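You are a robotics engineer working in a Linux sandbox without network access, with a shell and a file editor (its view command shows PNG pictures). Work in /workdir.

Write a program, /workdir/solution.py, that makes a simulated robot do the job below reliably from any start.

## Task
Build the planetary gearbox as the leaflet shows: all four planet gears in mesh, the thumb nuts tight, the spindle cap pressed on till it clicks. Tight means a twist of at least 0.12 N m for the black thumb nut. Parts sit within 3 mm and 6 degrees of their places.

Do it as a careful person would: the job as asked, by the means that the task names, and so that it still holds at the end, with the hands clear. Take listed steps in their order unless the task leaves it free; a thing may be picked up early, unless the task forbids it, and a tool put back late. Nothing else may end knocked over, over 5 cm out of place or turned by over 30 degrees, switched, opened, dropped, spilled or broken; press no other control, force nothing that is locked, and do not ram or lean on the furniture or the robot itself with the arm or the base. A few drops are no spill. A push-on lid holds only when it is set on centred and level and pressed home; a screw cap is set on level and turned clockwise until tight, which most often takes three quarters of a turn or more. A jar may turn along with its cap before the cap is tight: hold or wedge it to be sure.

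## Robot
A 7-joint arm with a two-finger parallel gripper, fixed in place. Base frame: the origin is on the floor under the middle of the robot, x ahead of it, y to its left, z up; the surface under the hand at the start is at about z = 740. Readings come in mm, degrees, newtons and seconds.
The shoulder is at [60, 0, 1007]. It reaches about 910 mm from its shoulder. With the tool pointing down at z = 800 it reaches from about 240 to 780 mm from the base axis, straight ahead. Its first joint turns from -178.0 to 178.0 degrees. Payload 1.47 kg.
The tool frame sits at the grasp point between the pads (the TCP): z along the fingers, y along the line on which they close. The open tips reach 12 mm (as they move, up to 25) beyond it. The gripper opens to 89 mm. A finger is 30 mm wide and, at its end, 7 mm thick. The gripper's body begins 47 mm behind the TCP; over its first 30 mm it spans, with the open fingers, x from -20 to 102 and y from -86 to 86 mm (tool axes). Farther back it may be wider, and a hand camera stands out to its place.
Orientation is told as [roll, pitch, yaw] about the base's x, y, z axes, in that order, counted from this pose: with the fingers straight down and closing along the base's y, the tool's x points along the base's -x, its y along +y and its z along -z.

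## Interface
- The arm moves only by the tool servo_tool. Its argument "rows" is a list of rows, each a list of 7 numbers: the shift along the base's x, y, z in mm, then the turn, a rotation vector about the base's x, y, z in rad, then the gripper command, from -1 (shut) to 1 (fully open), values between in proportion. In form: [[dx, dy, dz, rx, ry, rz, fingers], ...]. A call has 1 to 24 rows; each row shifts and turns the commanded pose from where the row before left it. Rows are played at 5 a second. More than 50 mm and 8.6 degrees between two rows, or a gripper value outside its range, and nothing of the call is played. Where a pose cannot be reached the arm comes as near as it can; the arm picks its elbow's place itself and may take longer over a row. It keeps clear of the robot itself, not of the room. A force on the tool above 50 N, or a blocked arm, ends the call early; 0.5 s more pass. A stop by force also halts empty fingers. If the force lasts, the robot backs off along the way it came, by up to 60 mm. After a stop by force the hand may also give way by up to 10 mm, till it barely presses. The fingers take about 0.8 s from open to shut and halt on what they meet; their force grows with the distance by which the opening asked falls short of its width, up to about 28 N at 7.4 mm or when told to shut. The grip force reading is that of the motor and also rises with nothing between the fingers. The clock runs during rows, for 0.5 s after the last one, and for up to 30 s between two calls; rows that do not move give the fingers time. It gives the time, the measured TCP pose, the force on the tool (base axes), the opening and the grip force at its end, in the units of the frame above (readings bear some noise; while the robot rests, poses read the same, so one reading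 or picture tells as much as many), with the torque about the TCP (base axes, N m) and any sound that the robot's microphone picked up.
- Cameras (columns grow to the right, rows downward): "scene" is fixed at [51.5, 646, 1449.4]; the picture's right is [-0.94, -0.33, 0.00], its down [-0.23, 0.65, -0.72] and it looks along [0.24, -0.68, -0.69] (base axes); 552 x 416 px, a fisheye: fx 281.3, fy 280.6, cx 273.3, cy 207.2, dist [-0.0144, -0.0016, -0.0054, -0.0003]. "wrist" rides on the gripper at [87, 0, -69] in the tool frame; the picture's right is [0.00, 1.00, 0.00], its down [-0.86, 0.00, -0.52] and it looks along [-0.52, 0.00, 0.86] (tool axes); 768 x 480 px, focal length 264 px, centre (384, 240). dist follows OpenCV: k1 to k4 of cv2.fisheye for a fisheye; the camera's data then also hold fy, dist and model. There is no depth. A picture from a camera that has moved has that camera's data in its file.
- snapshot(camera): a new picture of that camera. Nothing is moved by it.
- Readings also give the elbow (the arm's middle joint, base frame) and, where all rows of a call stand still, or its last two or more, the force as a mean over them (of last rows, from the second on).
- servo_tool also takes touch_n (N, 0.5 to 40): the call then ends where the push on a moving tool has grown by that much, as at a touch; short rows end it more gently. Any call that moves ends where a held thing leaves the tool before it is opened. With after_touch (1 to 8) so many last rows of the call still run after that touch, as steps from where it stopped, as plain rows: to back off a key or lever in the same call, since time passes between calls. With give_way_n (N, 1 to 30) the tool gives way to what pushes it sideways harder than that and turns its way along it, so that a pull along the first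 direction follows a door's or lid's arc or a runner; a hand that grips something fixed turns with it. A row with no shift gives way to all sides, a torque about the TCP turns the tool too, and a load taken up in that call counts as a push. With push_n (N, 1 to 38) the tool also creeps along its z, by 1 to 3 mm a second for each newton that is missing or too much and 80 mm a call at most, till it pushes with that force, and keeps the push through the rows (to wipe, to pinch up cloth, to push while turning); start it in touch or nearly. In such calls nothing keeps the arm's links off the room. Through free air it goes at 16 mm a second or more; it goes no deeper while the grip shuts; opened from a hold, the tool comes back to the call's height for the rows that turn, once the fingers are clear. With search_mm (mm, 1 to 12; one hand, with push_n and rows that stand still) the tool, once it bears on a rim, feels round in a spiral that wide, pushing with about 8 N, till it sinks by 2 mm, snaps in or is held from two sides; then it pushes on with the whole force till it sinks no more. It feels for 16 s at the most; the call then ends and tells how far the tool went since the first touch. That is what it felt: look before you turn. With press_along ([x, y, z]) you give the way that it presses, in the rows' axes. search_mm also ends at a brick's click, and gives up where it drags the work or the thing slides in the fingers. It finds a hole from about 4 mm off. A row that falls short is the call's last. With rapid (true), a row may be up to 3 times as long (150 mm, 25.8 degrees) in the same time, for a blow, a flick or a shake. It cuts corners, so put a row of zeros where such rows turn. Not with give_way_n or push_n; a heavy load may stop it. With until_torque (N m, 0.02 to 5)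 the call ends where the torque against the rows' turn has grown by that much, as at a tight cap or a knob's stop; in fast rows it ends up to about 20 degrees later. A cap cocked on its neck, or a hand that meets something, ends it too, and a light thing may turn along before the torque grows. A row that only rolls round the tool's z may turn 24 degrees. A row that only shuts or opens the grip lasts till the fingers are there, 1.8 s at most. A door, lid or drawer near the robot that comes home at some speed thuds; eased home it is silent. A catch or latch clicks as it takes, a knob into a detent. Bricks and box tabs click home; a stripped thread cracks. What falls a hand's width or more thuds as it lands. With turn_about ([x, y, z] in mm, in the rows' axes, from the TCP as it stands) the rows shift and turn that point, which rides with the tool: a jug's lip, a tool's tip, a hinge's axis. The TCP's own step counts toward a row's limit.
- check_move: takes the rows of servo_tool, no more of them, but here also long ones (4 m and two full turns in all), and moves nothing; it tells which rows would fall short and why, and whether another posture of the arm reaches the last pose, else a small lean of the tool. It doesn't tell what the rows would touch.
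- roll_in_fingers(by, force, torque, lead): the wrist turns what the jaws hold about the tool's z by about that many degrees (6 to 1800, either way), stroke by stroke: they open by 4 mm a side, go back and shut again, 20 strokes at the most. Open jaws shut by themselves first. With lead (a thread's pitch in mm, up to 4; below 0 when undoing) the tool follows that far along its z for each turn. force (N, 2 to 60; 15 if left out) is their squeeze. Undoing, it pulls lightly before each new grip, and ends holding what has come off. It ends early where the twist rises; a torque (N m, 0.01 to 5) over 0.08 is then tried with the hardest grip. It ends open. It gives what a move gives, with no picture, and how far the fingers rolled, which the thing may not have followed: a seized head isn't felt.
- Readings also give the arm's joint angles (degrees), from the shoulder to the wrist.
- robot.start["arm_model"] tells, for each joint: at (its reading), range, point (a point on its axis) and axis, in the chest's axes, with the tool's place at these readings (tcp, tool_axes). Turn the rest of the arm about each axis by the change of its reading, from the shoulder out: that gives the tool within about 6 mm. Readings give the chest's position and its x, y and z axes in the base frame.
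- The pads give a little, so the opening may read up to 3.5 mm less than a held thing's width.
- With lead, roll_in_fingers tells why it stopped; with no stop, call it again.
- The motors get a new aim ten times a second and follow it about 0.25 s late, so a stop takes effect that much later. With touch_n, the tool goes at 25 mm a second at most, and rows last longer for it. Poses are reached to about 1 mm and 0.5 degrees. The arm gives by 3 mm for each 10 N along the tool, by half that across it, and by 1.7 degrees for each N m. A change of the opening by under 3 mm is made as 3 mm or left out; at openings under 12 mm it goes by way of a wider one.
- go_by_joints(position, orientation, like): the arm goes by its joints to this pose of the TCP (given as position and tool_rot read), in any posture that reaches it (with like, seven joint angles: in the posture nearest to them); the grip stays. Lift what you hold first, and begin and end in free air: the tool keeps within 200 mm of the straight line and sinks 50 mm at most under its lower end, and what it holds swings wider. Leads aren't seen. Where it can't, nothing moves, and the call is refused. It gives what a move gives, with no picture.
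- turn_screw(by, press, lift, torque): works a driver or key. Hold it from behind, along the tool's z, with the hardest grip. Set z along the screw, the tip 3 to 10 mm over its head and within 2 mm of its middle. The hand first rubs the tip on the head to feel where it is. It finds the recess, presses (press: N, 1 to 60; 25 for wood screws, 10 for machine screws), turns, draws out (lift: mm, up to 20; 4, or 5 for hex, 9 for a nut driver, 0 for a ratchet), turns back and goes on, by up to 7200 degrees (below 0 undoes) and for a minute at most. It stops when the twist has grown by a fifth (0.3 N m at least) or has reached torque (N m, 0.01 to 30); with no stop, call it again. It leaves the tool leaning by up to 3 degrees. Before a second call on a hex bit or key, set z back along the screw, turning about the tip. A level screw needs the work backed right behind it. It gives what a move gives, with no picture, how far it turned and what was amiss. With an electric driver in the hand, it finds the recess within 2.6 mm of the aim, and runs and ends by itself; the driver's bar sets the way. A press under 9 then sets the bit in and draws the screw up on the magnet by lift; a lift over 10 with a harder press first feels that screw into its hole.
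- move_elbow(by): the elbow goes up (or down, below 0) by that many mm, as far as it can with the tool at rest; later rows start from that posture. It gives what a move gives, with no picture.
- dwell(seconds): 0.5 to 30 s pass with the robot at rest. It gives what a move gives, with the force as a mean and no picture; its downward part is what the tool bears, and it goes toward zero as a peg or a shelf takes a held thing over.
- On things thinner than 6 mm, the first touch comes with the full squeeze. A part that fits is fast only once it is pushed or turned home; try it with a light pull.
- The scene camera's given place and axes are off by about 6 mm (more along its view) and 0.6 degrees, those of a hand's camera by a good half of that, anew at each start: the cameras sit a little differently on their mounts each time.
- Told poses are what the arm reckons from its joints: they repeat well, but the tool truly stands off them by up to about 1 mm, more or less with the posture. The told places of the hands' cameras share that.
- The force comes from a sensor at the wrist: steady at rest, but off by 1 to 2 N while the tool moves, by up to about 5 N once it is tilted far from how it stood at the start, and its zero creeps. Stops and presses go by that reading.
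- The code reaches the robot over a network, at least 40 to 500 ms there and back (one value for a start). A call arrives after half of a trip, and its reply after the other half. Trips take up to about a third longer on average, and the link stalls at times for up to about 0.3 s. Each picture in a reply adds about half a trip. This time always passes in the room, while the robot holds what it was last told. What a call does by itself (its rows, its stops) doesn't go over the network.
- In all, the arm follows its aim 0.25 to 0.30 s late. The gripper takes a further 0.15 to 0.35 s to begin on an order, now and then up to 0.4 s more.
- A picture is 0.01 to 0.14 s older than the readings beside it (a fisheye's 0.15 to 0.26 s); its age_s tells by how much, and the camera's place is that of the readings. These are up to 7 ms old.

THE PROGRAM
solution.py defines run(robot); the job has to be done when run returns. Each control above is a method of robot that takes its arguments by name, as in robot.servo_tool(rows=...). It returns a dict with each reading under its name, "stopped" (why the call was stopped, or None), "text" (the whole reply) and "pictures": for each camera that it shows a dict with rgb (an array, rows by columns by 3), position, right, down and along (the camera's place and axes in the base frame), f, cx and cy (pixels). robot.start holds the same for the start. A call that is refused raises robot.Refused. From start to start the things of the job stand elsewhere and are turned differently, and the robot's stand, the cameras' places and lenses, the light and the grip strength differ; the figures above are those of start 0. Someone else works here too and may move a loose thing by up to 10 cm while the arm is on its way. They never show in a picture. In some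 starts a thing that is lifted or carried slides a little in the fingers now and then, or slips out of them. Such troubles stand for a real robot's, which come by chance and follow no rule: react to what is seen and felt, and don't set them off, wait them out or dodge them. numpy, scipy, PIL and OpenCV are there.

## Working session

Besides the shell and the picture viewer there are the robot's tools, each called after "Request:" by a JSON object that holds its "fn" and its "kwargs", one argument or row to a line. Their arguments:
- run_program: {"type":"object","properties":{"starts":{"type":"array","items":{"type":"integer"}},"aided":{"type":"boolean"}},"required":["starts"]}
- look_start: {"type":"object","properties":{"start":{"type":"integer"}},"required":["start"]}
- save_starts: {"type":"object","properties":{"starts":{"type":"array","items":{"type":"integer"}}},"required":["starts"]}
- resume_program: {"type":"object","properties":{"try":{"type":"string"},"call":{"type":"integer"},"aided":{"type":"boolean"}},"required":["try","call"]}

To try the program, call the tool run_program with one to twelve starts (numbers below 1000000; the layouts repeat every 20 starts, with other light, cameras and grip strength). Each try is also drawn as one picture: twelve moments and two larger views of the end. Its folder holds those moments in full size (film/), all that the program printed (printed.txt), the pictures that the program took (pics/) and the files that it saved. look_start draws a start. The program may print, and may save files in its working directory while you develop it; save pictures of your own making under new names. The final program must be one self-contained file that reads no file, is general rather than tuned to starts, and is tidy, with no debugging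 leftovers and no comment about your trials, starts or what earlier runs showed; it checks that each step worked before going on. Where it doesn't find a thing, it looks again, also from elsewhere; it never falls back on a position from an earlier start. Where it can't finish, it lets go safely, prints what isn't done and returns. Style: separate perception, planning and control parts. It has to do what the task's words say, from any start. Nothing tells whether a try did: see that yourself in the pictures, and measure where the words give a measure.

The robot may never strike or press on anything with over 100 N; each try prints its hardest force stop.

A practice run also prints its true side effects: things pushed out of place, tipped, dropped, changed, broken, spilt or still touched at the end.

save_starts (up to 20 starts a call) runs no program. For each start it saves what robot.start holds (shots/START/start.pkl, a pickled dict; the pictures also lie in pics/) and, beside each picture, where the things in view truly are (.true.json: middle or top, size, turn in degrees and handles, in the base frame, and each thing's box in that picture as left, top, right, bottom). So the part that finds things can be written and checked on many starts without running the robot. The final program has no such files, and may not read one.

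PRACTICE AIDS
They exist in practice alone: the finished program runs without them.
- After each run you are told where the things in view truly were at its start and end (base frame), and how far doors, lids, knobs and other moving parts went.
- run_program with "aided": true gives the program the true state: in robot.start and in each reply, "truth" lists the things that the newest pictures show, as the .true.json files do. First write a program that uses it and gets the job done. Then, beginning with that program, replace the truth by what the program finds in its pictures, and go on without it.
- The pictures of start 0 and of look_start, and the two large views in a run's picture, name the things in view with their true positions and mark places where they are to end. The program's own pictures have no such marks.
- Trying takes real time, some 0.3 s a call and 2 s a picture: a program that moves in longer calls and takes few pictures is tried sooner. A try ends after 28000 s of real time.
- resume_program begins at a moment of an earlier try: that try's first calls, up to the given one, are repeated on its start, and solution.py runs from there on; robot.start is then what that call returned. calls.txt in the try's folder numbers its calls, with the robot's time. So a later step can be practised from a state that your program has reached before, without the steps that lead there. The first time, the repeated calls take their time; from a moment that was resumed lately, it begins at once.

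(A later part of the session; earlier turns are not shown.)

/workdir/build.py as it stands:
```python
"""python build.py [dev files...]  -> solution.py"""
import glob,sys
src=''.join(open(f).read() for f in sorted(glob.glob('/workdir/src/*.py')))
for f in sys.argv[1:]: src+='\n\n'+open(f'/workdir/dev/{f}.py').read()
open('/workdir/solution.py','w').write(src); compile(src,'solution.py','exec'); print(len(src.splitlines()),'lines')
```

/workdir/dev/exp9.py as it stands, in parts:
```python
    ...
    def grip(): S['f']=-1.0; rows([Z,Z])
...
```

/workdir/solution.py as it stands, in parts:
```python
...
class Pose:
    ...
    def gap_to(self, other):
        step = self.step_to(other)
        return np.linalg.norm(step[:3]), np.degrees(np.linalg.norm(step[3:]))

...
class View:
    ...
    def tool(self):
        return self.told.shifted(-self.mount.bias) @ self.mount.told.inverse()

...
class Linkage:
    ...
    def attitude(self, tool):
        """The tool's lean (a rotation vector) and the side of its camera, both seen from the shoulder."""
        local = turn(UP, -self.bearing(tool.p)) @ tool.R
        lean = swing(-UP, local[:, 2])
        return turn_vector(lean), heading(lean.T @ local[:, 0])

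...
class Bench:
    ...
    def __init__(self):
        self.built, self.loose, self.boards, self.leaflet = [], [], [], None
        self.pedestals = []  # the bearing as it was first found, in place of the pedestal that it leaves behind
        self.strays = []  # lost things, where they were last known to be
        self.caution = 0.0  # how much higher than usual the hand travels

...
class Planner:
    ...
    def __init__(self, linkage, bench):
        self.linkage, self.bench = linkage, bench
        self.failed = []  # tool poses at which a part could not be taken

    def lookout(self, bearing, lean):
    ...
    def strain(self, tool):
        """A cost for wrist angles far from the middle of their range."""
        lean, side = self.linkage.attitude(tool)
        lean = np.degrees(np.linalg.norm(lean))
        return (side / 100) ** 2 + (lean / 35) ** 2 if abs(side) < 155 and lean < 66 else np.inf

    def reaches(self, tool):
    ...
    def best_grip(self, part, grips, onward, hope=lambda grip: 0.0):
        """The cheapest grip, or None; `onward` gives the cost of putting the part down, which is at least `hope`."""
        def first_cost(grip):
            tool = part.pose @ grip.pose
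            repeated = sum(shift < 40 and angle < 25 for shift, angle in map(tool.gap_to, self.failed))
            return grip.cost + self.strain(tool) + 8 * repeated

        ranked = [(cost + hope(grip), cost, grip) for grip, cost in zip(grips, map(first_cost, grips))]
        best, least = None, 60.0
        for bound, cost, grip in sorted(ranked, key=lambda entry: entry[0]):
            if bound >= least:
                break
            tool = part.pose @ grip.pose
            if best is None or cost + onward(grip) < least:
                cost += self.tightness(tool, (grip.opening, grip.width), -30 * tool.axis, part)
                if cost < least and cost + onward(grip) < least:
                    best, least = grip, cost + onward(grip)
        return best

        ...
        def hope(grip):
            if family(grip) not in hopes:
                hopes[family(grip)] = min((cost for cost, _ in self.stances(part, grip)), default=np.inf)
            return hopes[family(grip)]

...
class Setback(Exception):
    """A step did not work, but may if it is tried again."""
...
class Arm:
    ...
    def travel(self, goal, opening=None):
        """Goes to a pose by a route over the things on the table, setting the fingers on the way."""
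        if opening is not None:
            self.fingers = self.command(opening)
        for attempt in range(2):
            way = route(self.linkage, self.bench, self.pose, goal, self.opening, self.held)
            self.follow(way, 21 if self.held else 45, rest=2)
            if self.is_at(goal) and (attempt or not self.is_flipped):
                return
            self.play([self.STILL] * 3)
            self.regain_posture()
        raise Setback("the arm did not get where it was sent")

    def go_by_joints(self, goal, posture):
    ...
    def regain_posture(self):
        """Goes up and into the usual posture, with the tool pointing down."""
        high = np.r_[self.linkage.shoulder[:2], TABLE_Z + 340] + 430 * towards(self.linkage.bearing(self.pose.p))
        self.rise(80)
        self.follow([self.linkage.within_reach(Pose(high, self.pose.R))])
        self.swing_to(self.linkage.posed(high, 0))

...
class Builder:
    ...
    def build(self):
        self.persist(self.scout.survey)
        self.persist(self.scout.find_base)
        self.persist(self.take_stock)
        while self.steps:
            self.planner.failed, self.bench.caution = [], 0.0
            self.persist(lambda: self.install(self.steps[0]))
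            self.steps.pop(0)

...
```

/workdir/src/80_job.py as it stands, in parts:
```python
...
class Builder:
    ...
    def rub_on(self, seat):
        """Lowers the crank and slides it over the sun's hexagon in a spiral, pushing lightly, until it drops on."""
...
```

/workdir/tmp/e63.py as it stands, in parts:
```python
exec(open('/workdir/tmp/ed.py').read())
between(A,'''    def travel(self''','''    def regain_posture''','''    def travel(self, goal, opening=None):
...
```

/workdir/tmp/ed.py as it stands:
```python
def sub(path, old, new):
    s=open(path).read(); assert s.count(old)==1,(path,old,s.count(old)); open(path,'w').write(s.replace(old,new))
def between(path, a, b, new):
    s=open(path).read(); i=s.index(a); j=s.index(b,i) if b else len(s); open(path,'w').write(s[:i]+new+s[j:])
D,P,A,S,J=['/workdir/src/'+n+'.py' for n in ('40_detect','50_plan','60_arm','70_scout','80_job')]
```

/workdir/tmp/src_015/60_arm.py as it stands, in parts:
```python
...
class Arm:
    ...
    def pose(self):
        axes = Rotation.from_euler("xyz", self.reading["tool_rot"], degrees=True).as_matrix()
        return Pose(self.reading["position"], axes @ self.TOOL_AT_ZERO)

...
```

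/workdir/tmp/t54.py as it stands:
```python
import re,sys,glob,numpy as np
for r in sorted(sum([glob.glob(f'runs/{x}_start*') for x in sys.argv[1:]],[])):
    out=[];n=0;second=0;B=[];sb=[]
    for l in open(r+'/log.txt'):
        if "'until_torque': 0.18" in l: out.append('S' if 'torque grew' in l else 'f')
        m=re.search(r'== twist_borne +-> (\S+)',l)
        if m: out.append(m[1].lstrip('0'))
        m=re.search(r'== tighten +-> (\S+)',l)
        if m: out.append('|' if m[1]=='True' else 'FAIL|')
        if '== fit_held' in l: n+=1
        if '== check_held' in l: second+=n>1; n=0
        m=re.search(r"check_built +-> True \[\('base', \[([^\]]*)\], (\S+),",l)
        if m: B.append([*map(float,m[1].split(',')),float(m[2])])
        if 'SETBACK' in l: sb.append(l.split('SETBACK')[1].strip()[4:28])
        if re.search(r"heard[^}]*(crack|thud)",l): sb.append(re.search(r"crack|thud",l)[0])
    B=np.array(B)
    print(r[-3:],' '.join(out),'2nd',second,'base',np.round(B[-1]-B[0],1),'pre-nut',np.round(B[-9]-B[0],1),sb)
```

Request:
{"fn": "run_program", "kwargs": {
  "starts": [187]
}}

```text
start 187: the program ran to its end; ended at 105 s after 59 calls; force stops 0; side effects: none; picture: runs/036_start187/film.png
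truly, at the start (base frame, mm): gearbox base middle [406.0, -99.0, 778.0], turned 84.0 degrees; thrust bearing middle [342.0, 50.0, 759.0], turned -86.0 degrees; planet carrier middle [483.0, 24.0, 760.0], turned 76.0 degrees; ring gear middle [519.0, 262.0, 766.0], turned -162.0 degrees; sun gear middle [320.0, 104.0, 770.0], turned -67.0 degrees; planet gear middle [347.0, 280.0, 757.0], turned 82.0 degrees; planet gear middle [313.0, 159.0, 760.0], turned -116.0 degrees; planet gear middle [298.0, -224.0, 752.0], turned 96.0 degrees; planet gear middle [355.0, -276.0, 760.0], turned 151.0 degrees; top bracket middle [489.0, -381.0, 753.0], turned -90.0 degrees; gearbox crank middle [485.0, -257.0, 765.0], turned 121.0 degrees; black thumb nut middle [414.0, -209.0, 756.0], turned -127.0 degrees; black thumb nut middle [362.0, -365.0, 756.0], turned 85.0 degrees; spindle cap middle [391.0, -422.0, 756.0], turned -27.0 degrees; gear board middle [415.0, 151.0, 750.0], turned -86.0 degrees; gearbox leaflet middle [710.0, -83.0, 873.0], turned -87.0 degrees
truly, at the end (base frame, mm): gearbox base middle [406.0, -99.0, 778.0], turned 84.0 degrees; thrust bearing middle [342.0, 50.0, 759.0], turned -86.0 degrees; planet carrier middle [483.0, 24.0, 760.0], turned 76.0 degrees; ring gear middle [519.0, 262.0, 766.0], turned -162.0 degrees; sun gear middle [320.0, 104.0, 770.0], turned -67.0 degrees; planet gear middle [347.0, 280.0, 757.0], turned 82.0 degrees; planet gear middle [313.0, 159.0, 760.0], turned -116.0 degrees; planet gear middle [298.0, -224.0, 752.0], turned 96.0 degrees; planet gear middle [355.0, -276.0, 760.0], turned 151.0 degrees; top bracket middle [489.0, -381.0, 753.0], turned -90.0 degrees; gearbox crank middle [485.0, -257.0, 765.0],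 turned 121.0 degrees; black thumb nut middle [414.0, -209.0, 756.0], turned -127.0 degrees; spindle cap middle [391.0, -422.0, 756.0], turned -27.0 degrees; gear board middle [415.0, 151.0, 750.0], turned -86.0 degrees; gearbox leaflet middle [710.0, -83.0, 873.0], turned -87.0 degrees
start [28, -10, -1, 109, 0, 81, 0] [ 440.  197. 1080.] False
flipped 0 [139, -72, -54, 105, 119, -83, -171] [ 439.  196. 1074.] False
back 11 [25, -12, -4, 114, -1, 78, -19] [ 450.  150. 1060.] False
flipped 0 [18, -10, 6, 110, -164, -80, 98] [ 284.  177. 1084.] True
back 6 [20, -12, 1, 114, 0, 78, -20] [ 450.  150. 1060.] False
flipped 3 [-90, -73, 53, 105, -119, -84, 170] [ 454.  164. 1075.] False
back 6 [20, -12, 0, 114, 0, 78, -20] [ 450.  150. 1060.] False
flipped 0 [149, -66, -59, 94, 118, -91, -172] [ 445.  209. 1080.] False
back 6 [28, -12, -6, 114, -1, 78, -19] [ 450.  150. 1060.] False
```

```bash
cd /workdir; cat > tmp/e64.py <<'E'
exec(open('/workdir/tmp/ed.py').read())
sub(P,'''        self.caution = 0.0  # how much''','''        self.failed = []  # tool poses that were not reached, or at which a part could not be taken
        self.caution = 0.0  # how much''')
sub(P,'''        self.failed = []  # tool poses at which a part could not be taken
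''','')
sub(P,'''        """A cost for wrist angles far from the middle of their range."""
        lean, side = self.linkage.attitude(tool)
        lean = np.degrees(np.linalg.norm(lean))
        return (side / 100) ** 2 + (lean / 35) ** 2 if abs(side) < 155 and lean < 66 else np.inf
''','''        """A cost for wrist angles far from the middle of their range, and for a pose like one that has failed."""
        lean, side = self.linkage.attitude(tool)
        lean = np.degrees(np.linalg.norm(lean))
        repeats = sum(np.linalg.norm(tool.p - pose.p) < 65 and tool.gap_to(pose)[1] < 25 for pose in self.bench.failed)
        return (side / 100) ** 2 + (lean / 35) ** 2 + 8 * repeats if abs(side) < 155 and lean < 66 else np.inf
''')
between(P,'''        def first_cost(grip):''','''        best, least = None, 60.0''','''        costs = [grip.cost + self.strain(part.pose @ grip.pose) for grip in grips]
        ranked = [(cost + hope(grip), cost, grip) for grip, cost in zip(grips, costs)]
''')
s=open(J).read().replace('self.planner.failed','self.bench.failed'); open(J,'w').write(s)
sub(A,'''            self.regain_posture()
        raise Setback("the arm did''','''            self.regain_posture()
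        self.bench.failed.append(goal)
        raise Setback("the arm did''')
E
python tmp/e64.py; grep -n "failed" src/*.py; awk 'length>120{print FILENAME": "FNR}' src/*.py; python build.py watch trace; python -c "import ast;ast.parse(open('solution.py').read())"; python -m pyflakes solution.py 2>&1 | head
```

```text
src/50_plan.py:101:        self.failed = []  # tool poses that were not reached, or at which a part could not be taken
src/50_plan.py:347:        """A cost for wrist angles far from the middle of their range, and for a pose like one that has failed."""
src/50_plan.py:350:        repeats = sum(np.linalg.norm(tool.p - pose.p) < 65 and tool.gap_to(pose)[1] < 25 for pose in self.bench.failed)
src/60_arm.py:114:        self.bench.failed.append(goal)
src/80_job.py:80:            self.bench.failed, self.bench.caution = [], 0.0
src/80_job.py:157:            self.bench.failed.append(tool)
src/80_job.py:164:            self.bench.failed.append(tool)
2310 lines
python3.13: No module named pyflakes
```

Request:
{"fn": "run_program", "kwargs": {
  "starts": [187,189,190,191,192,193,194,195,196,207,227,209]
}}

```text
start 187: the program ran to its end; ended at 958 s after 508 calls; force stops 0; side effects: none; picture: runs/037_start187/film.png
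truly, at the start (base frame, mm): gearbox base middle [406.0, -99.0, 778.0], turned 84.0 degrees; thrust bearing middle [342.0, 50.0, 759.0], turned -86.0 degrees; planet carrier middle [483.0, 24.0, 760.0], turned 76.0 degrees; ring gear middle [519.0, 262.0, 766.0], turned -162.0 degrees; sun gear middle [320.0, 104.0, 770.0], turned -67.0 degrees; planet gear middle [347.0, 280.0, 757.0], turned 82.0 degrees; planet gear middle [313.0, 159.0, 760.0], turned -116.0 degrees; planet gear middle [298.0, -224.0, 752.0], turned 96.0 degrees; planet gear middle [355.0, -276.0, 760.0], turned 151.0 degrees; top bracket middle [489.0, -381.0, 753.0], turned -90.0 degrees; gearbox crank middle [485.0, -257.0, 765.0], turned 121.0 degrees; black thumb nut middle [414.0, -209.0, 756.0], turned -127.0 degrees; black thumb nut middle [362.0, -365.0, 756.0], turned 85.0 degrees; spindle cap middle [391.0, -422.0, 756.0], turned -27.0 degrees; gear board middle [415.0, 151.0, 750.0], turned -86.0 degrees; gearbox leaflet middle [710.0, -83.0, 873.0], turned -87.0 degrees
truly, at the end (base frame, mm): gearbox base middle [405.0, -100.0, 778.0], turned 84.0 degrees; planet carrier middle [405.0, -100.0, 769.0], turned -8.0 degrees; ring gear middle [409.0, -107.0, 769.0], turned -156.0 degrees; planet gear middle [381.0, -97.0, 774.0], turned 12.0 degrees; planet gear middle [408.0, -76.0, 774.0], turned 132.0 degrees; planet gear middle [402.0, -124.0, 774.0], turned -138.0 degrees; planet gear middle [429.0, -103.0, 774.0], turned -167.0 degrees; top bracket middle [413.0, -89.0, 793.0], turned -36.0 degrees; gearbox crank middle [407.0, -87.0, 813.0], turned 84.0 degrees; black thumb nut middle [351.0, -95.0, 803.0], turned -170.0 degrees; black thumb nut middle [437.0, -56.0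, 803.0], turned -105.0 degrees; black thumb nut middle [427.0, -149.0, 803.0], turned 49.0 degrees; spindle cap middle [405.0, -100.0, 813.0], turned -50.0 degrees; cover board middle [440.0, -327.0, 744.0], turned -90.0 degrees; gearbox leaflet middle [710.0, -83.0, 873.0], turned -87.0 degrees; gear board middle [415.0, 151.0, 750.0], turned -86.0 degrees
The gearbox is built.

start 189: the program ran to its end; ended at 988 s after 493 calls; force stops 0; side effects: none; picture: runs/037_start189/film.png
truly, at the start (base frame, mm): gearbox base middle [324.0, -365.0, 778.0], turned -54.0 degrees; thrust bearing middle [323.0, -164.0, 759.0], turned -139.0 degrees; planet carrier middle [388.0, -193.0, 761.0], turned -145.0 degrees; ring gear middle [549.0, -148.0, 768.0], turned -58.0 degrees; sun gear middle [374.0, -123.0, 770.0], turned -139.0 degrees; planet gear middle [500.0, -18.0, 757.0], turned -108.0 degrees; planet gear middle [406.0, -41.0, 757.0], turned -155.0 degrees; planet gear middle [197.0, -466.0, 760.0], turned -46.0 degrees; planet gear middle [76.0, -435.0, 760.0], turned -136.0 degrees; top bracket middle [100.0, -593.0, 753.0], turned -136.0 degrees; gearbox crank middle [175.0, -528.0, 765.0], turned 33.0 degrees; black thumb nut middle [117.0, -409.0, 756.0], turned 42.0 degrees; black thumb nut middle [-3.0, -576.0, 756.0], turned -114.0 degrees; black thumb nut middle [29.0, -479.0, 756.0], turned -136.0 degrees; spindle cap middle [-15.0, -522.0, 756.0], turned -136.0 degrees; gear board middle [447.0, -163.0, 750.0], turned -139.0 degrees
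truly, at the end (base frame, mm): gearbox base middle [323.0, -365.0, 778.0], turned -53.0 degrees; planet carrier middle [323.0, -366.0, 769.0], turned -143.0 degrees; ring gear middle [330.0, -361.0, 769.0], turned -53.0 degrees; planet gear middle [338.0, -385.0, 774.0], turned -159.0 degrees; planet gear middle [304.0, -380.0, 774.0], turned 82.0 degrees; planet gear middle [342.0, -351.0, 774.0], turned 51.0 degrees; planet gear middle [309.0, -346.0, 774.0], turned -97.0 degrees; top bracket middle [334.0, -357.0, 793.0], turned -53.0 degrees; gearbox crank middle [331.0, -375.0, 813.0], turned -54.0 degrees; black thumb nut middle [366.0, -333.0, 803.0], turned 7.0 degrees; black thumb nut middle [329.0, -419.0, 803.0], turned -92.0 degrees; black thumb nut middle [273.0, -344.0, 803.0], turned -161.0 degrees; spindle cap middle [323.0, -365.0, 813.0], turned -90.0 degrees; gearbox leaflet middle [514.0, -503.0, 873.0], turned -122.0 degrees; gear board middle [448.0, -163.0, 750.0], turned -139.0 degrees; cover board middle [106.0, -519.0, 744.0], turned -136.0 degrees
The gearbox is built.

start 190: the program ran to its end; ended at 886 s after 500 calls; force stops 0; side effects: none; picture: runs/037_start190/film.png
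truly, at the start (base frame, mm): gearbox base middle [549.0, 305.0, 778.0], turned -38.0 degrees; thrust bearing middle [328.0, 384.0, 759.0], turned -48.0 degrees; planet carrier middle [448.0, 448.0, 760.0], turned -66.0 degrees; ring gear middle [293.0, 629.0, 768.0], turned 102.0 degrees; sun gear middle [331.0, 306.0, 761.0], turned 80.0 degrees; planet gear middle [193.0, 504.0, 760.0], turned -4.0 degrees; planet gear middle [213.0, 557.0, 760.0], turned 58.0 degrees; planet gear middle [612.0, 134.0, 760.0], turned -175.0 degrees; planet gear middle [558.0, 62.0, 752.0], turned -52.0 degrees; top bracket middle [759.0, 130.0, 753.0], turned -45.0 degrees; gearbox crank middle [652.0, 200.0, 765.0], turned -111.0 degrees; black thumb nut middle [581.0, 189.0, 756.0], turned -147.0 degrees; black thumb nut middle [709.0, -33.0, 749.0], turned -156.0 degrees; black thumb nut middle [648.0, 57.0, 756.0], turned -45.0 degrees; spindle cap middle [719.0, 35.0, 756.0], turned -49.0 degrees
truly, at the end (base frame, mm): gearbox base middle [550.0, 305.0, 778.0], turned -37.0 degrees; planet carrier middle [550.0, 305.0, 769.0], turned 54.0 degrees; ring gear middle [542.0, 306.0, 769.0], turned 83.0 degrees; planet gear middle [535.0, 286.0, 774.0], turned -22.0 degrees; planet gear middle [569.0, 290.0, 774.0], turned -52.0 degrees; planet gear middle [531.0, 319.0, 774.0], turned 125.0 degrees; planet gear middle [564.0, 324.0, 774.0], turned -173.0 degrees; top bracket middle [558.0, 315.0, 793.0], turned -37.0 degrees; gearbox crank middle [560.0, 296.0, 813.0], turned -38.0 degrees; black thumb nut middle [583.0, 348.0, 803.0], turned 165.0 degrees; black thumb nut middle [571.0, 255.0, 803.0], turned 114.0 degrees; black thumb nut middle [496.0, 312.0, 803.0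], turned -77.0 degrees; spindle cap middle [550.0, 305.0, 813.0], turned -70.0 degrees; gearbox leaflet middle [755.0, 441.0, 873.0], turned -42.0 degrees; cover board middle [686.0, 134.0, 744.0], turned -45.0 degrees; gear board middle [323.0, 508.0, 750.0], turned -48.0 degrees
truly, parts that move: brown mailer left front ear turns from 90 (shut) to 0 (open) degrees: -0 at the start, -0 to -0 on the way, -0 at the end; brown mailer front wall turns from 90 (shut) to 0 (open) degrees: 0 at the start, 0 to 0 on the way, 0 at the end; brown mailer left outer wall turns from 90 (shut) to 0 (open) degrees: -0 at the start, -0 to -0 on the way, -0 at the end; brown mailer right front ear turns from 90 (shut) to 0 (open) degrees: -0 at the start, -0 to -0 on the way, -0 at the end
The gearbox is built.

start 191: the program ran to its end; ended at 862 s after 504 calls; force stops 0; side effects: none; picture: runs/037_start191/film.png
truly, at the start (base frame, mm): gearbox base middle [509.0, 338.0, 778.0], turned 137.0 degrees; thrust bearing middle [326.0, 356.0, 759.0], turned -50.0 degrees; planet carrier middle [364.0, 438.0, 761.0], turned 134.0 degrees; ring gear middle [323.0, 550.0, 768.0], turned -50.0 degrees; sun gear middle [285.0, 407.0, 770.0], turned -50.0 degrees; planet gear middle [546.0, 182.0, 757.0], turned 29.0 degrees; planet gear middle [588.0, 69.0, 756.0], turned 92.0 degrees; top bracket middle [764.0, 132.0, 753.0], turned -45.0 degrees; gearbox crank middle [683.0, 237.0, 765.0], turned -45.0 degrees; black thumb nut middle [630.0, 29.0, 749.0], turned 25.0 degrees; black thumb nut middle [646.0, 151.0, 756.0], turned -45.0 degrees; black thumb nut middle [741.0, 30.0, 756.0], turned 156.0 degrees; spindle cap middle [702.0, 59.0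, 756.0], turned -153.0 degrees; cover board middle [691.0, 137.0, 744.0], turned -45.0 degrees; gear board middle [325.0, 480.0, 750.0], turned -50.0 degrees
truly, at the end (base frame, mm): gearbox base middle [510.0, 337.0, 778.0], turned 137.0 degrees; planet carrier middle [510.0, 337.0, 769.0], turned 136.0 degrees; ring gear middle [518.0, 335.0, 769.0], turned -103.0 degrees; planet gear middle [527.0, 320.0, 774.0], turned -56.0 degrees; planet gear middle [526.0, 354.0, 774.0], turned 63.0 degrees; planet gear middle [494.0, 320.0, 774.0], turned 124.0 degrees; top bracket middle [506.0, 350.0, 793.0], turned 17.0 degrees; gearbox crank middle [501.0, 346.0, 813.0], turned 136.0 degrees; black thumb nut middle [494.0, 389.0, 803.0], turned 55.0 degrees; black thumb nut middle [473.0, 297.0, 803.0], turned -106.0 degrees; black thumb nut middle [562.0, 325.0, 803.0], turned 131.0 degrees; spindle cap middle [510.0, 337.0, 813.0], turned 166.0 degrees; gearbox leaflet middle [680.0, 494.0, 873.0], turned -50.0 degrees; gear board middle [325.0, 480.0, 750.0], turned -50.0 degrees; cover board middle [691.0, 137.0, 744.0], turned -45.0 degrees
The gearbox is built.

start 192: the program ran to its end; ended at 864 s after 500 calls; force stops 0; side effects: none; picture: runs/037_start192/film.png
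truly, at the start (base frame, mm): gearbox base middle [456.0, 15.0, 778.0], turned -116.0 degrees; thrust bearing middle [358.0, 167.0, 759.0], turned -87.0 degrees; planet carrier middle [493.0, 168.0, 761.0], turned 23.0 degrees; ring gear middle [443.0, 341.0, 768.0], turned -78.0 degrees; sun gear middle [344.0, 382.0, 770.0], turned -87.0 degrees; planet gear middle [546.0, 360.0, 757.0], turned 92.0 degrees; planet gear middle [337.0, 225.0, 760.0], turned -64.0 degrees; planet gear middle [340.0, -131.0, 760.0], turned -87.0 degrees; planet gear middle [358.0, -206.0, 760.0], turned 171.0 degrees; top bracket middle [479.0, -276.0, 753.0], turned -87.0 degrees; gearbox crank middle [475.0, -158.0, 765.0], turned 92.0 degrees; black thumb nut middle [307.0, -192.0, 751.0], turned -55.0 degrees; black thumb nut middle [403.0, -183.0, 756.0], turned -87.0 degrees; black thumb nut middle [347.0, -256.0, 756.0], turned -87.0 degrees; spindle cap middle [391.0, -301.0, 756.0], turned -141.0 degrees; gear board middle [433.0, 266.0, 750.0], turned -87.0 degrees
truly, at the end (base frame, mm): gearbox base middle [456.0, 14.0, 778.0], turned -116.0 degrees; planet carrier middle [457.0, 14.0, 769.0], turned -26.0 degrees; ring gear middle [464.0, 11.0, 769.0], turned -116.0 degrees; planet gear middle [478.0, 4.0, 774.0], turned 50.0 degrees; planet gear middle [446.0, -7.0, 774.0], turned -41.0 degrees; planet gear middle [467.0, 36.0, 774.0], turned -12.0 degrees; planet gear middle [435.0, 25.0, 774.0], turned 168.0 degrees; top bracket middle [456.0, 28.0, 793.0], turned 4.0 degrees; gearbox crank middle [451.0, 2.0, 813.0], turned -116.0 degrees; black thumb nut middle [412.0, -16.0, 803.0], turned -82.0 degrees; black thumb nut middle [505.0, -10.0, 803.0],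 turned -124.0 degrees; black thumb nut middle [453.0, 68.0, 803.0], turned -100.0 degrees; spindle cap middle [456.0, 14.0, 813.0], turned -32.0 degrees; gearbox leaflet middle [704.0, 104.0, 873.0], turned -98.0 degrees; cover board middle [427.0, -224.0, 744.0], turned -87.0 degrees; gear board middle [433.0, 266.0, 750.0], turned -87.0 degrees
The gearbox is built.

start 193: the program ran to its end; ended at 897 s after 504 calls; force stops 0; side effects: none; picture: runs/037_start193/film.png
truly, at the start (base frame, mm): gearbox base middle [503.0, 229.0, 778.0], turned -34.0 degrees; thrust bearing middle [291.0, 252.0, 759.0], turned -47.0 degrees; planet carrier middle [362.0, 289.0, 761.0], turned 178.0 degrees; ring gear middle [304.0, 534.0, 766.0], turned -21.0 degrees; sun gear middle [248.0, 301.0, 770.0], turned -47.0 degrees; planet gear middle [115.0, 401.0, 757.0], turned 88.0 degrees; planet gear middle [203.0, 346.0, 760.0], turned -47.0 degrees; planet gear middle [561.0, -21.0, 760.0], turned -131.0 degrees; planet gear middle [725.0, -124.0, 756.0], turned 87.0 degrees; top bracket middle [735.0, 12.0, 753.0], turned -41.0 degrees; gearbox crank middle [631.0, 40.0, 765.0], turned -142.0 degrees; black thumb nut middle [556.0, 65.0, 756.0], turned -123.0 degrees; black thumb nut middle [588.0, 156.0, 747.0], turned -12.0 degrees; black thumb nut middle [669.0, -58.0, 756.0], turned 17.0 degrees; spindle cap middle [676.0, -110.0, 756.0], turned -41.0 degrees; gear board middle [284.0, 376.0, 750.0], turned -47.0 degrees
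truly, at the end (base frame, mm): gearbox base middle [504.0, 228.0, 778.0], turned -34.0 degrees; planet carrier middle [504.0, 229.0, 769.0], turned 144.0 degrees; ring gear middle [508.0, 235.0, 769.0], turned -34.0 degrees; planet gear middle [484.0, 242.0, 774.0], turned -19.0 degrees; planet gear middle [517.0, 248.0, 774.0], turned -48.0 degrees; planet gear middle [523.0, 215.0, 774.0], turned -168.0 degrees; planet gear middle [490.0, 209.0, 774.0], turned 161.0 degrees; top bracket middle [511.0, 240.0, 793.0], turned -34.0 degrees; gearbox crank middle [514.0, 221.0, 813.0], turned -34.0 degrees; black thumb nut middle [450.0, 232.0, 803.0], turned -160.0 degrees; black thumb nut middle [534.0, 273.0, 803.0], turned -11.0 degrees; black thumb nut middle [527.0, 180.0, 803.0], turned -25.0 degrees; spindle cap middle [504.0, 228.0, 813.0], turned -48.0 degrees; gearbox leaflet middle [685.0, 358.0, 873.0], turned -49.0 degrees; gear board middle [284.0, 377.0, 750.0], turned -47.0 degrees; cover board middle [661.0, 11.0, 744.0], turned -41.0 degrees
The gearbox is built.

start 194: the program ran to its end; ended at 918 s after 477 calls; force stops 0; side effects: none; picture: runs/037_start194/film.png
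truly, at the start (base frame, mm): gearbox base middle [400.0, 273.0, 778.0], turned -35.0 degrees; thrust bearing middle [209.0, 329.0, 759.0], turned -48.0 degrees; planet carrier middle [279.0, 370.0, 761.0], turned 7.0 degrees; ring gear middle [227.0, 574.0, 768.0], turned -44.0 degrees; sun gear middle [134.0, 390.0, 770.0], turned -73.0 degrees; planet gear middle [115.0, 510.0, 760.0], turned 2.0 degrees; planet gear middle [99.0, 423.0, 760.0], turned 59.0 degrees; planet gear middle [432.0, 76.0, 756.0], turned -110.0 degrees; planet gear middle [488.0, 43.0, 760.0], turned 179.0 degrees; top bracket middle [653.0, 95.0, 753.0], turned -45.0 degrees; gearbox crank middle [571.0, 200.0, 765.0], turned -45.0 degrees; black thumb nut middle [501.0, 209.0, 749.0], turned 142.0 degrees; black thumb nut middle [523.0, 84.0, 756.0], turned -21.0 degrees; black thumb nut middle [599.0, 23.0, 756.0], turned 101.0 degrees; spindle cap middle [585.0, -23.0, 756.0], turned -45.0 degrees; gear board middle [205.0, 453.0, 750.0], turned -48.0 degrees
truly, at the end (base frame, mm): gearbox base middle [401.0, 272.0, 778.0], turned -35.0 degrees; planet carrier middle [401.0, 273.0, 769.0], turned -35.0 degrees; ring gear middle [404.0, 265.0, 769.0], turned -155.0 degrees; planet gear middle [381.0, 286.0, 774.0], turned -110.0 degrees; planet gear middle [415.0, 292.0, 774.0], turned 41.0 degrees; planet gear middle [387.0, 253.0, 774.0], turned -80.0 degrees; planet gear middle [421.0, 259.0, 774.0], turned 131.0 degrees; top bracket middle [409.0, 284.0, 793.0], turned -35.0 degrees; gearbox crank middle [412.0, 265.0, 813.0], turned -35.0 degrees; black thumb nut middle [424.0, 223.0, 803.0], turned 80.0 degrees; black thumb nut middle [432.0, 317.0, 803.0], turned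 -59.0 degrees; black thumb nut middle [347.0, 277.0, 803.0], turned 85.0 degrees; spindle cap middle [401.0, 272.0, 813.0], turned -57.0 degrees; gearbox leaflet middle [587.0, 467.0, 873.0], turned -37.0 degrees; cover board middle [580.0, 99.0, 744.0], turned -45.0 degrees; gear board middle [205.0, 453.0, 750.0], turned -48.0 degrees
The gearbox is built.

start 195: the program ran to its end; ended at 1030 s after 591 calls; force stops 0; side effects: none; picture: runs/037_start195/film.png
truly, at the start (base frame, mm): gearbox base middle [369.0, 257.0, 778.0], turned -2.0 degrees; thrust bearing middle [235.0, 337.0, 759.0], turned -44.0 degrees; planet carrier middle [279.0, 446.0, 761.0], turned 166.0 degrees; ring gear middle [123.0, 547.0, 768.0], turned 53.0 degrees; sun gear middle [71.0, 378.0, 752.0], turned -24.0 degrees; planet gear middle [176.0, 333.0, 756.0], turned 136.0 degrees; planet gear middle [232.0, 508.0, 760.0], turned -112.0 degrees; planet gear middle [434.0, 74.0, 756.0], turned 62.0 degrees; planet gear middle [568.0, -61.0, 756.0], turned -132.0 degrees; top bracket middle [653.0, 95.0, 753.0], turned -45.0 degrees; gearbox crank middle [585.0, 201.0, 765.0], turned 141.0 degrees; black thumb nut middle [650.0, -18.0, 751.0], turned 40.0 degrees; black thumb nut middle [535.0, 113.0, 756.0], turned -45.0 degrees; black thumb nut middle [542.0, 43.0, 756.0], turned -27.0 degrees; spindle cap middle [585.0, -23.0, 756.0], turned -45.0 degrees; gear board middle [223.0, 460.0, 750.0], turned -44.0 degrees
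truly, at the end (base frame, mm): gearbox base middle [369.0, 256.0, 778.0], turned -2.0 degrees; planet carrier middle [369.0, 256.0, 769.0], turned 179.0 degrees; ring gear middle [370.0, 265.0, 769.0], turned -2.0 degrees; planet gear middle [369.0, 232.0, 774.0], turned 161.0 degrees; planet gear middle [370.0, 280.0, 774.0], turned -112.0 degrees; planet gear middle [345.0, 257.0, 774.0], turned 41.0 degrees; planet gear middle [393.0, 256.0, 774.0], turned -138.0 degrees; top bracket middle [370.0, 270.0, 793.0], turned -2.0 degrees; gearbox crank middle [382.0, 256.0, 813.0], turned -2.0 degrees; black thumb nut middle [415.0, 228.0, 803.0], turned 62.0 degrees; black thumb nut middle [371.0, 310.0, 803.0], turned -86.0 degrees; black thumb nut middle [321.0, 231.0, 803.0], turned -58.0 degrees; spindle cap middle [369.0, 256.0, 813.0], turned -46.0 degrees; gearbox leaflet middle [623.0, 408.0, 873.0], turned -44.0 degrees; gear board middle [222.0, 460.0, 750.0], turned -44.0 degrees; cover board middle [580.0, 99.0, 744.0], turned -45.0 degrees
The gearbox is built.

start 196: the program ran to its end; ended at 890 s after 513 calls; force stops 0; side effects: none; picture: runs/037_start196/film.png
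truly, at the start (base frame, mm): gearbox base middle [523.0, 373.0, 778.0], turned 130.0 degrees; thrust bearing middle [311.0, 395.0, 759.0], turned -46.0 degrees; planet carrier middle [368.0, 481.0, 761.0], turned 147.0 degrees; ring gear middle [321.0, 677.0, 765.0], turned -42.0 degrees; sun gear middle [268.0, 443.0, 770.0], turned -46.0 degrees; planet gear middle [132.0, 548.0, 751.0], turned 114.0 degrees; planet gear middle [264.0, 595.0, 760.0], turned 20.0 degrees; planet gear middle [533.0, 136.0, 760.0], turned 62.0 degrees; planet gear middle [634.0, 139.0, 760.0], turned 155.0 degrees; top bracket middle [724.0, 165.0, 753.0], turned -45.0 degrees; gearbox crank middle [651.0, 225.0, 765.0], turned 62.0 degrees; black thumb nut middle [655.0, 34.0, 756.0], turned -18.0 degrees; black thumb nut middle [607.0, 297.0, 756.0], turned 4.0 degrees; black thumb nut middle [612.0, 92.0, 756.0], turned -45.0 degrees; spindle cap middle [692.0, 80.0, 756.0], turned 61.0 degrees; gear board middle [303.0, 519.0, 750.0], turned -46.0 degrees
truly, at the end (base frame, mm): gearbox base middle [524.0, 372.0, 778.0], turned 130.0 degrees; planet carrier middle [524.0, 372.0, 769.0], turned 130.0 degrees; ring gear middle [531.0, 369.0, 769.0], turned -110.0 degrees; planet gear middle [539.0, 354.0, 774.0], turned -5.0 degrees; planet gear middle [505.0, 357.0, 774.0], turned -5.0 degrees; planet gear middle [542.0, 388.0, 774.0], turned 85.0 degrees; top bracket middle [522.0, 386.0, 793.0], turned 10.0 degrees; gearbox crank middle [515.0, 382.0, 813.0], turned 129.0 degrees; black thumb nut middle [515.0, 426.0, 803.0], turned -38.0 degrees; black thumb nut middle [482.0, 338.0, 803.0], turned -29.0 degrees; black thumb nut middle [574.0, 354.0, 803.0], turned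 -77.0 degrees; spindle cap middle [524.0, 372.0, 813.0], turned 55.0 degrees; gearbox leaflet middle [651.0, 534.0, 873.0], turned -50.0 degrees; cover board middle [650.0, 170.0, 744.0], turned -45.0 degrees; gear board middle [303.0, 519.0, 750.0], turned -46.0 degrees
The gearbox is built.

start 207: the program ran to its end; ended at 1030 s after 527 calls; force stops 0; side effects: none; picture: runs/037_start207/film.png
truly, at the start (base frame, mm): gearbox base middle [406.0, -99.0, 778.0], turned 84.0 degrees; thrust bearing middle [342.0, 50.0, 759.0], turned -86.0 degrees; planet carrier middle [483.0, 24.0, 760.0], turned 76.0 degrees; ring gear middle [519.0, 262.0, 766.0], turned -162.0 degrees; sun gear middle [320.0, 104.0, 770.0], turned -67.0 degrees; planet gear middle [347.0, 280.0, 757.0], turned 82.0 degrees; planet gear middle [313.0, 159.0, 760.0], turned -116.0 degrees; planet gear middle [298.0, -224.0, 752.0], turned 96.0 degrees; planet gear middle [355.0, -276.0, 760.0], turned 151.0 degrees; top bracket middle [489.0, -381.0, 753.0], turned -90.0 degrees; gearbox crank middle [485.0, -257.0, 765.0], turned 121.0 degrees; black thumb nut middle [414.0, -209.0, 756.0], turned -127.0 degrees; black thumb nut middle [323.0, -420.0, 751.0], turned -41.0 degrees; black thumb nut middle [362.0, -365.0, 756.0], turned 85.0 degrees; spindle cap middle [391.0, -422.0, 756.0], turned -27.0 degrees; gear board middle [415.0, 151.0, 750.0], turned -86.0 degrees
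truly, at the end (base frame, mm): gearbox base middle [406.0, -100.0, 778.0], turned 84.0 degrees; planet carrier middle [406.0, -100.0, 769.0], turned -5.0 degrees; ring gear middle [409.0, -108.0, 769.0], turned -155.0 degrees; planet gear middle [382.0, -98.0, 774.0], turned 38.0 degrees; planet gear middle [408.0, -76.0, 774.0], turned 130.0 degrees; planet gear middle [404.0, -124.0, 774.0], turned 130.0 degrees; planet gear middle [429.0, -102.0, 774.0], turned -171.0 degrees; top bracket middle [413.0, -89.0, 793.0], turned -36.0 degrees; gearbox crank middle [407.0, -87.0, 813.0], turned 84.0 degrees; black thumb nut middle [352.0, -95.0, 803.0], turned 179.0 degrees; black thumb nut middle [437.0, -56.0, 803.0], turned -105.0 degrees; black thumb nut middle [428.0, -149.0, 803.0], turned 55.0 degrees; spindle cap middle [406.0, -100.0, 813.0], turned -52.0 degrees; cover board middle [440.0, -327.0, 744.0], turned -90.0 degrees; gearbox leaflet middle [710.0, -83.0, 873.0], turned -87.0 degrees; gear board middle [415.0, 151.0, 750.0], turned -86.0 degrees
The gearbox is built.

start 227: the program ran to its end; ended at 1066 s after 493 calls; force stops 0; side effects: none; picture: runs/037_start227/film.png
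truly, at the start (base frame, mm): gearbox base middle [406.0, -99.0, 778.0], turned 84.0 degrees; thrust bearing middle [342.0, 50.0, 759.0], turned -86.0 degrees; planet carrier middle [483.0, 24.0, 760.0], turned 76.0 degrees; ring gear middle [519.0, 262.0, 766.0], turned -162.0 degrees; sun gear middle [320.0, 104.0, 770.0], turned -67.0 degrees; planet gear middle [347.0, 280.0, 757.0], turned 82.0 degrees; planet gear middle [313.0, 159.0, 760.0], turned -116.0 degrees; planet gear middle [298.0, -224.0, 752.0], turned 96.0 degrees; planet gear middle [355.0, -276.0, 760.0], turned 151.0 degrees; top bracket middle [489.0, -381.0, 753.0], turned -90.0 degrees; gearbox crank middle [485.0, -257.0, 765.0], turned 121.0 degrees; black thumb nut middle [414.0, -209.0, 756.0], turned -127.0 degrees; black thumb nut middle [323.0, -420.0, 751.0], turned -41.0 degrees; black thumb nut middle [362.0, -365.0, 756.0], turned 85.0 degrees; gear board middle [415.0, 151.0, 750.0], turned -86.0 degrees; gearbox leaflet middle [710.0, -83.0, 873.0], turned -87.0 degrees
truly, at the end (base frame, mm): gearbox base middle [406.0, -100.0, 778.0], turned 84.0 degrees; planet carrier middle [406.0, -100.0, 769.0], turned -4.0 degrees; ring gear middle [409.0, -108.0, 769.0], turned -156.0 degrees; planet gear middle [382.0, -98.0, 774.0], turned 38.0 degrees; planet gear middle [408.0, -76.0, 774.0], turned 127.0 degrees; planet gear middle [404.0, -124.0, 774.0], turned -143.0 degrees; planet gear middle [430.0, -102.0, 774.0], turned -175.0 degrees; top bracket middle [414.0, -89.0, 793.0], turned -36.0 degrees; gearbox crank middle [407.0, -87.0, 813.0], turned 84.0 degrees; black thumb nut middle [352.0, -95.0, 803.0], turned -177.0 degrees; black thumb nut middle [437.0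, -56.0, 803.0], turned -107.0 degrees; black thumb nut middle [428.0, -149.0, 803.0], turned 65.0 degrees; spindle cap middle [406.0, -100.0, 813.0], turned -53.0 degrees; cover board middle [440.0, -327.0, 744.0], turned -90.0 degrees; gearbox leaflet middle [710.0, -83.0, 873.0], turned -87.0 degrees; gear board middle [415.0, 151.0, 750.0], turned -86.0 degrees
The gearbox is built.

start 209: the program ran to its end; ended at 912 s after 542 calls; force stops 0; side effects: none; picture: runs/037_start209/film.png
truly, at the start (base frame, mm): gearbox base middle [324.0, -365.0, 778.0], turned -54.0 degrees; thrust bearing middle [323.0, -164.0, 759.0], turned -139.0 degrees; planet carrier middle [388.0, -193.0, 761.0], turned -145.0 degrees; ring gear middle [549.0, -148.0, 768.0], turned -58.0 degrees; sun gear middle [374.0, -123.0, 770.0], turned -139.0 degrees; planet gear middle [500.0, -18.0, 757.0], turned -108.0 degrees; planet gear middle [406.0, -41.0, 757.0], turned -155.0 degrees; planet gear middle [197.0, -466.0, 760.0], turned -46.0 degrees; planet gear middle [76.0, -435.0, 760.0], turned -136.0 degrees; top bracket middle [100.0, -593.0, 753.0], turned -136.0 degrees; gearbox crank middle [175.0, -528.0, 765.0], turned 33.0 degrees; black thumb nut middle [117.0, -409.0, 756.0], turned 42.0 degrees; black thumb nut middle [-3.0, -576.0, 756.0], turned -114.0 degrees; black thumb nut middle [29.0, -479.0, 756.0], turned -136.0 degrees; spindle cap middle [-15.0, -522.0, 756.0], turned -136.0 degrees; gear board middle [447.0, -163.0, 750.0], turned -139.0 degrees
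truly, at the end (base frame, mm): gearbox base middle [323.0, -366.0, 778.0], turned -53.0 degrees; planet carrier middle [323.0, -366.0, 769.0], turned -142.0 degrees; ring gear middle [330.0, -361.0, 769.0], turned -53.0 degrees; planet gear middle [338.0, -385.0, 774.0], turned -159.0 degrees; planet gear middle [304.0, -380.0, 774.0], turned 83.0 degrees; planet gear middle [342.0, -351.0, 774.0], turned 50.0 degrees; planet gear middle [308.0, -347.0, 774.0], turned -99.0 degrees; top bracket middle [334.0, -358.0, 793.0], turned -53.0 degrees; gearbox crank middle [331.0, -376.0, 813.0], turned -53.0 degrees; black thumb nut middle [366.0, -334.0, 803.0], turned 15.0 degrees; black thumb nut middle [329.0, -420.0, 803.0], turned -139.0 degrees; black thumb nut middle [273.0, -345.0, 803.0], turned -173.0 degrees; spindle cap middle [323.0, -366.0, 813.0], turned -88.0 degrees; gearbox leaflet middle [514.0, -503.0, 873.0], turned -122.0 degrees; gear board middle [447.0, -163.0, 750.0], turned -139.0 degrees; cover board middle [106.0, -519.0, 744.0], turned -136.0 degrees
The gearbox is built.
```

```bash
cd /workdir; cp -r src tmp/src_037
python tmp/t54.py 037 2>&1 | cut -c1-240; for r in runs/037_start*; do echo -n "${r: -3}: "; awk '/== choose \(crank/{f=1} /== choose \(cap/{f=0} f&&/== lower/{printf "L%s ", $(NF-1)} f&&/== rub_on/{printf "R%s ", $(NF-1)}' $r/log.txt; echo " gbj $(grep -c go_by_joints $r/log.txt) short $(grep -c 'out of reach' $r/log.txt)"; done
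```

```text
187 .17 S | .16 S | .17 S | 2nd 1 base [0.4 0.3 0.1] pre-nut [0.8 0.  0. ] []
189 .24 S | .22 S | .21 S | 2nd 0 base [-1.1  0.4  0.1] pre-nut [-0.2 -0.1 -0.1] ['fingers did not get roun']
190 .18 S | .17 S | .17 S | 2nd 0 base [ 0.7 -0.2 -0.1] pre-nut [-0.1  0.  -0.2] []
191 .20 S | .18 S | .18 S | 2nd 0 base [ 0.3  0.7 -0.3] pre-nut [0.5 0.5 0. ] ['carrier is no longer whe', 'bracket slipped out of t']
192 .24 S | .21 S | .22 S | 2nd 0 base [ 0.7 -2.   0. ] pre-nut [ 0.7 -0.2  0.1] ['cap slipped out of the f']
193 .13 S | .15 S | .14 S | 2nd 0 base [-0.4  0.9  0.1] pre-nut [0.3 0.6 0.1] ['carrier is no longer whe']
194 .14 S | .15 S | .16 S | 2nd 0 base [ 0.7 -0.8  0.3] pre-nut [-0.4  0.  -0.1] []
195 .16 S | .15 f f f .14 | .13 S | 2nd 0 base [-0.3  0.1 -0.5] pre-nut [-0.1  0.4  0.1] []
196 .20 S | .21 S | .22 S | 2nd 0 base [ 0.9 -0.1 -0.1] pre-nut [ 0.1  0.  -0.1] ['cap slipped out of the f']
207 .19 S | .19 S | .20 S | 2nd 0 base [1.  0.5 0.1] pre-nut [ 0.6 -0.4  0.1] []
209 .18 S | .22 S | .17 S | 2nd 0 base [-1.  -0.3  0.4] pre-nut [-0.3  0.1 -0.1] ['ring slipped out of the ']
227 .19 S | .17 S | .19 S | 2nd 0 base [ 0.8 -0.7  0. ] pre-nut [ 0.9 -0.2  0.1] []
187: L-0.46 R-0.46  gbj 4 short 0
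189: L8.51 R-0.09  gbj 4 short 0
190: L7.99 R-0.51  gbj 4 short 0
191: L8.03 R-0.57  gbj 4 short 0
192: L8.38 R-0.12  gbj 4 short 0
193: L7.31 R-1.29  gbj 4 short 0
194: L8.09 R-0.61  gbj 4 short 0
195: L8.33 L7.83 R-1.17  gbj 4 short 0
196: L7.58 R-1.12  gbj 4 short 0
207: L7.84 R-0.76  gbj 4 short 0
209: L7.47 R-1.13  gbj 4 short 0
227: L-0.75 R-0.75  gbj 4 short 0
```

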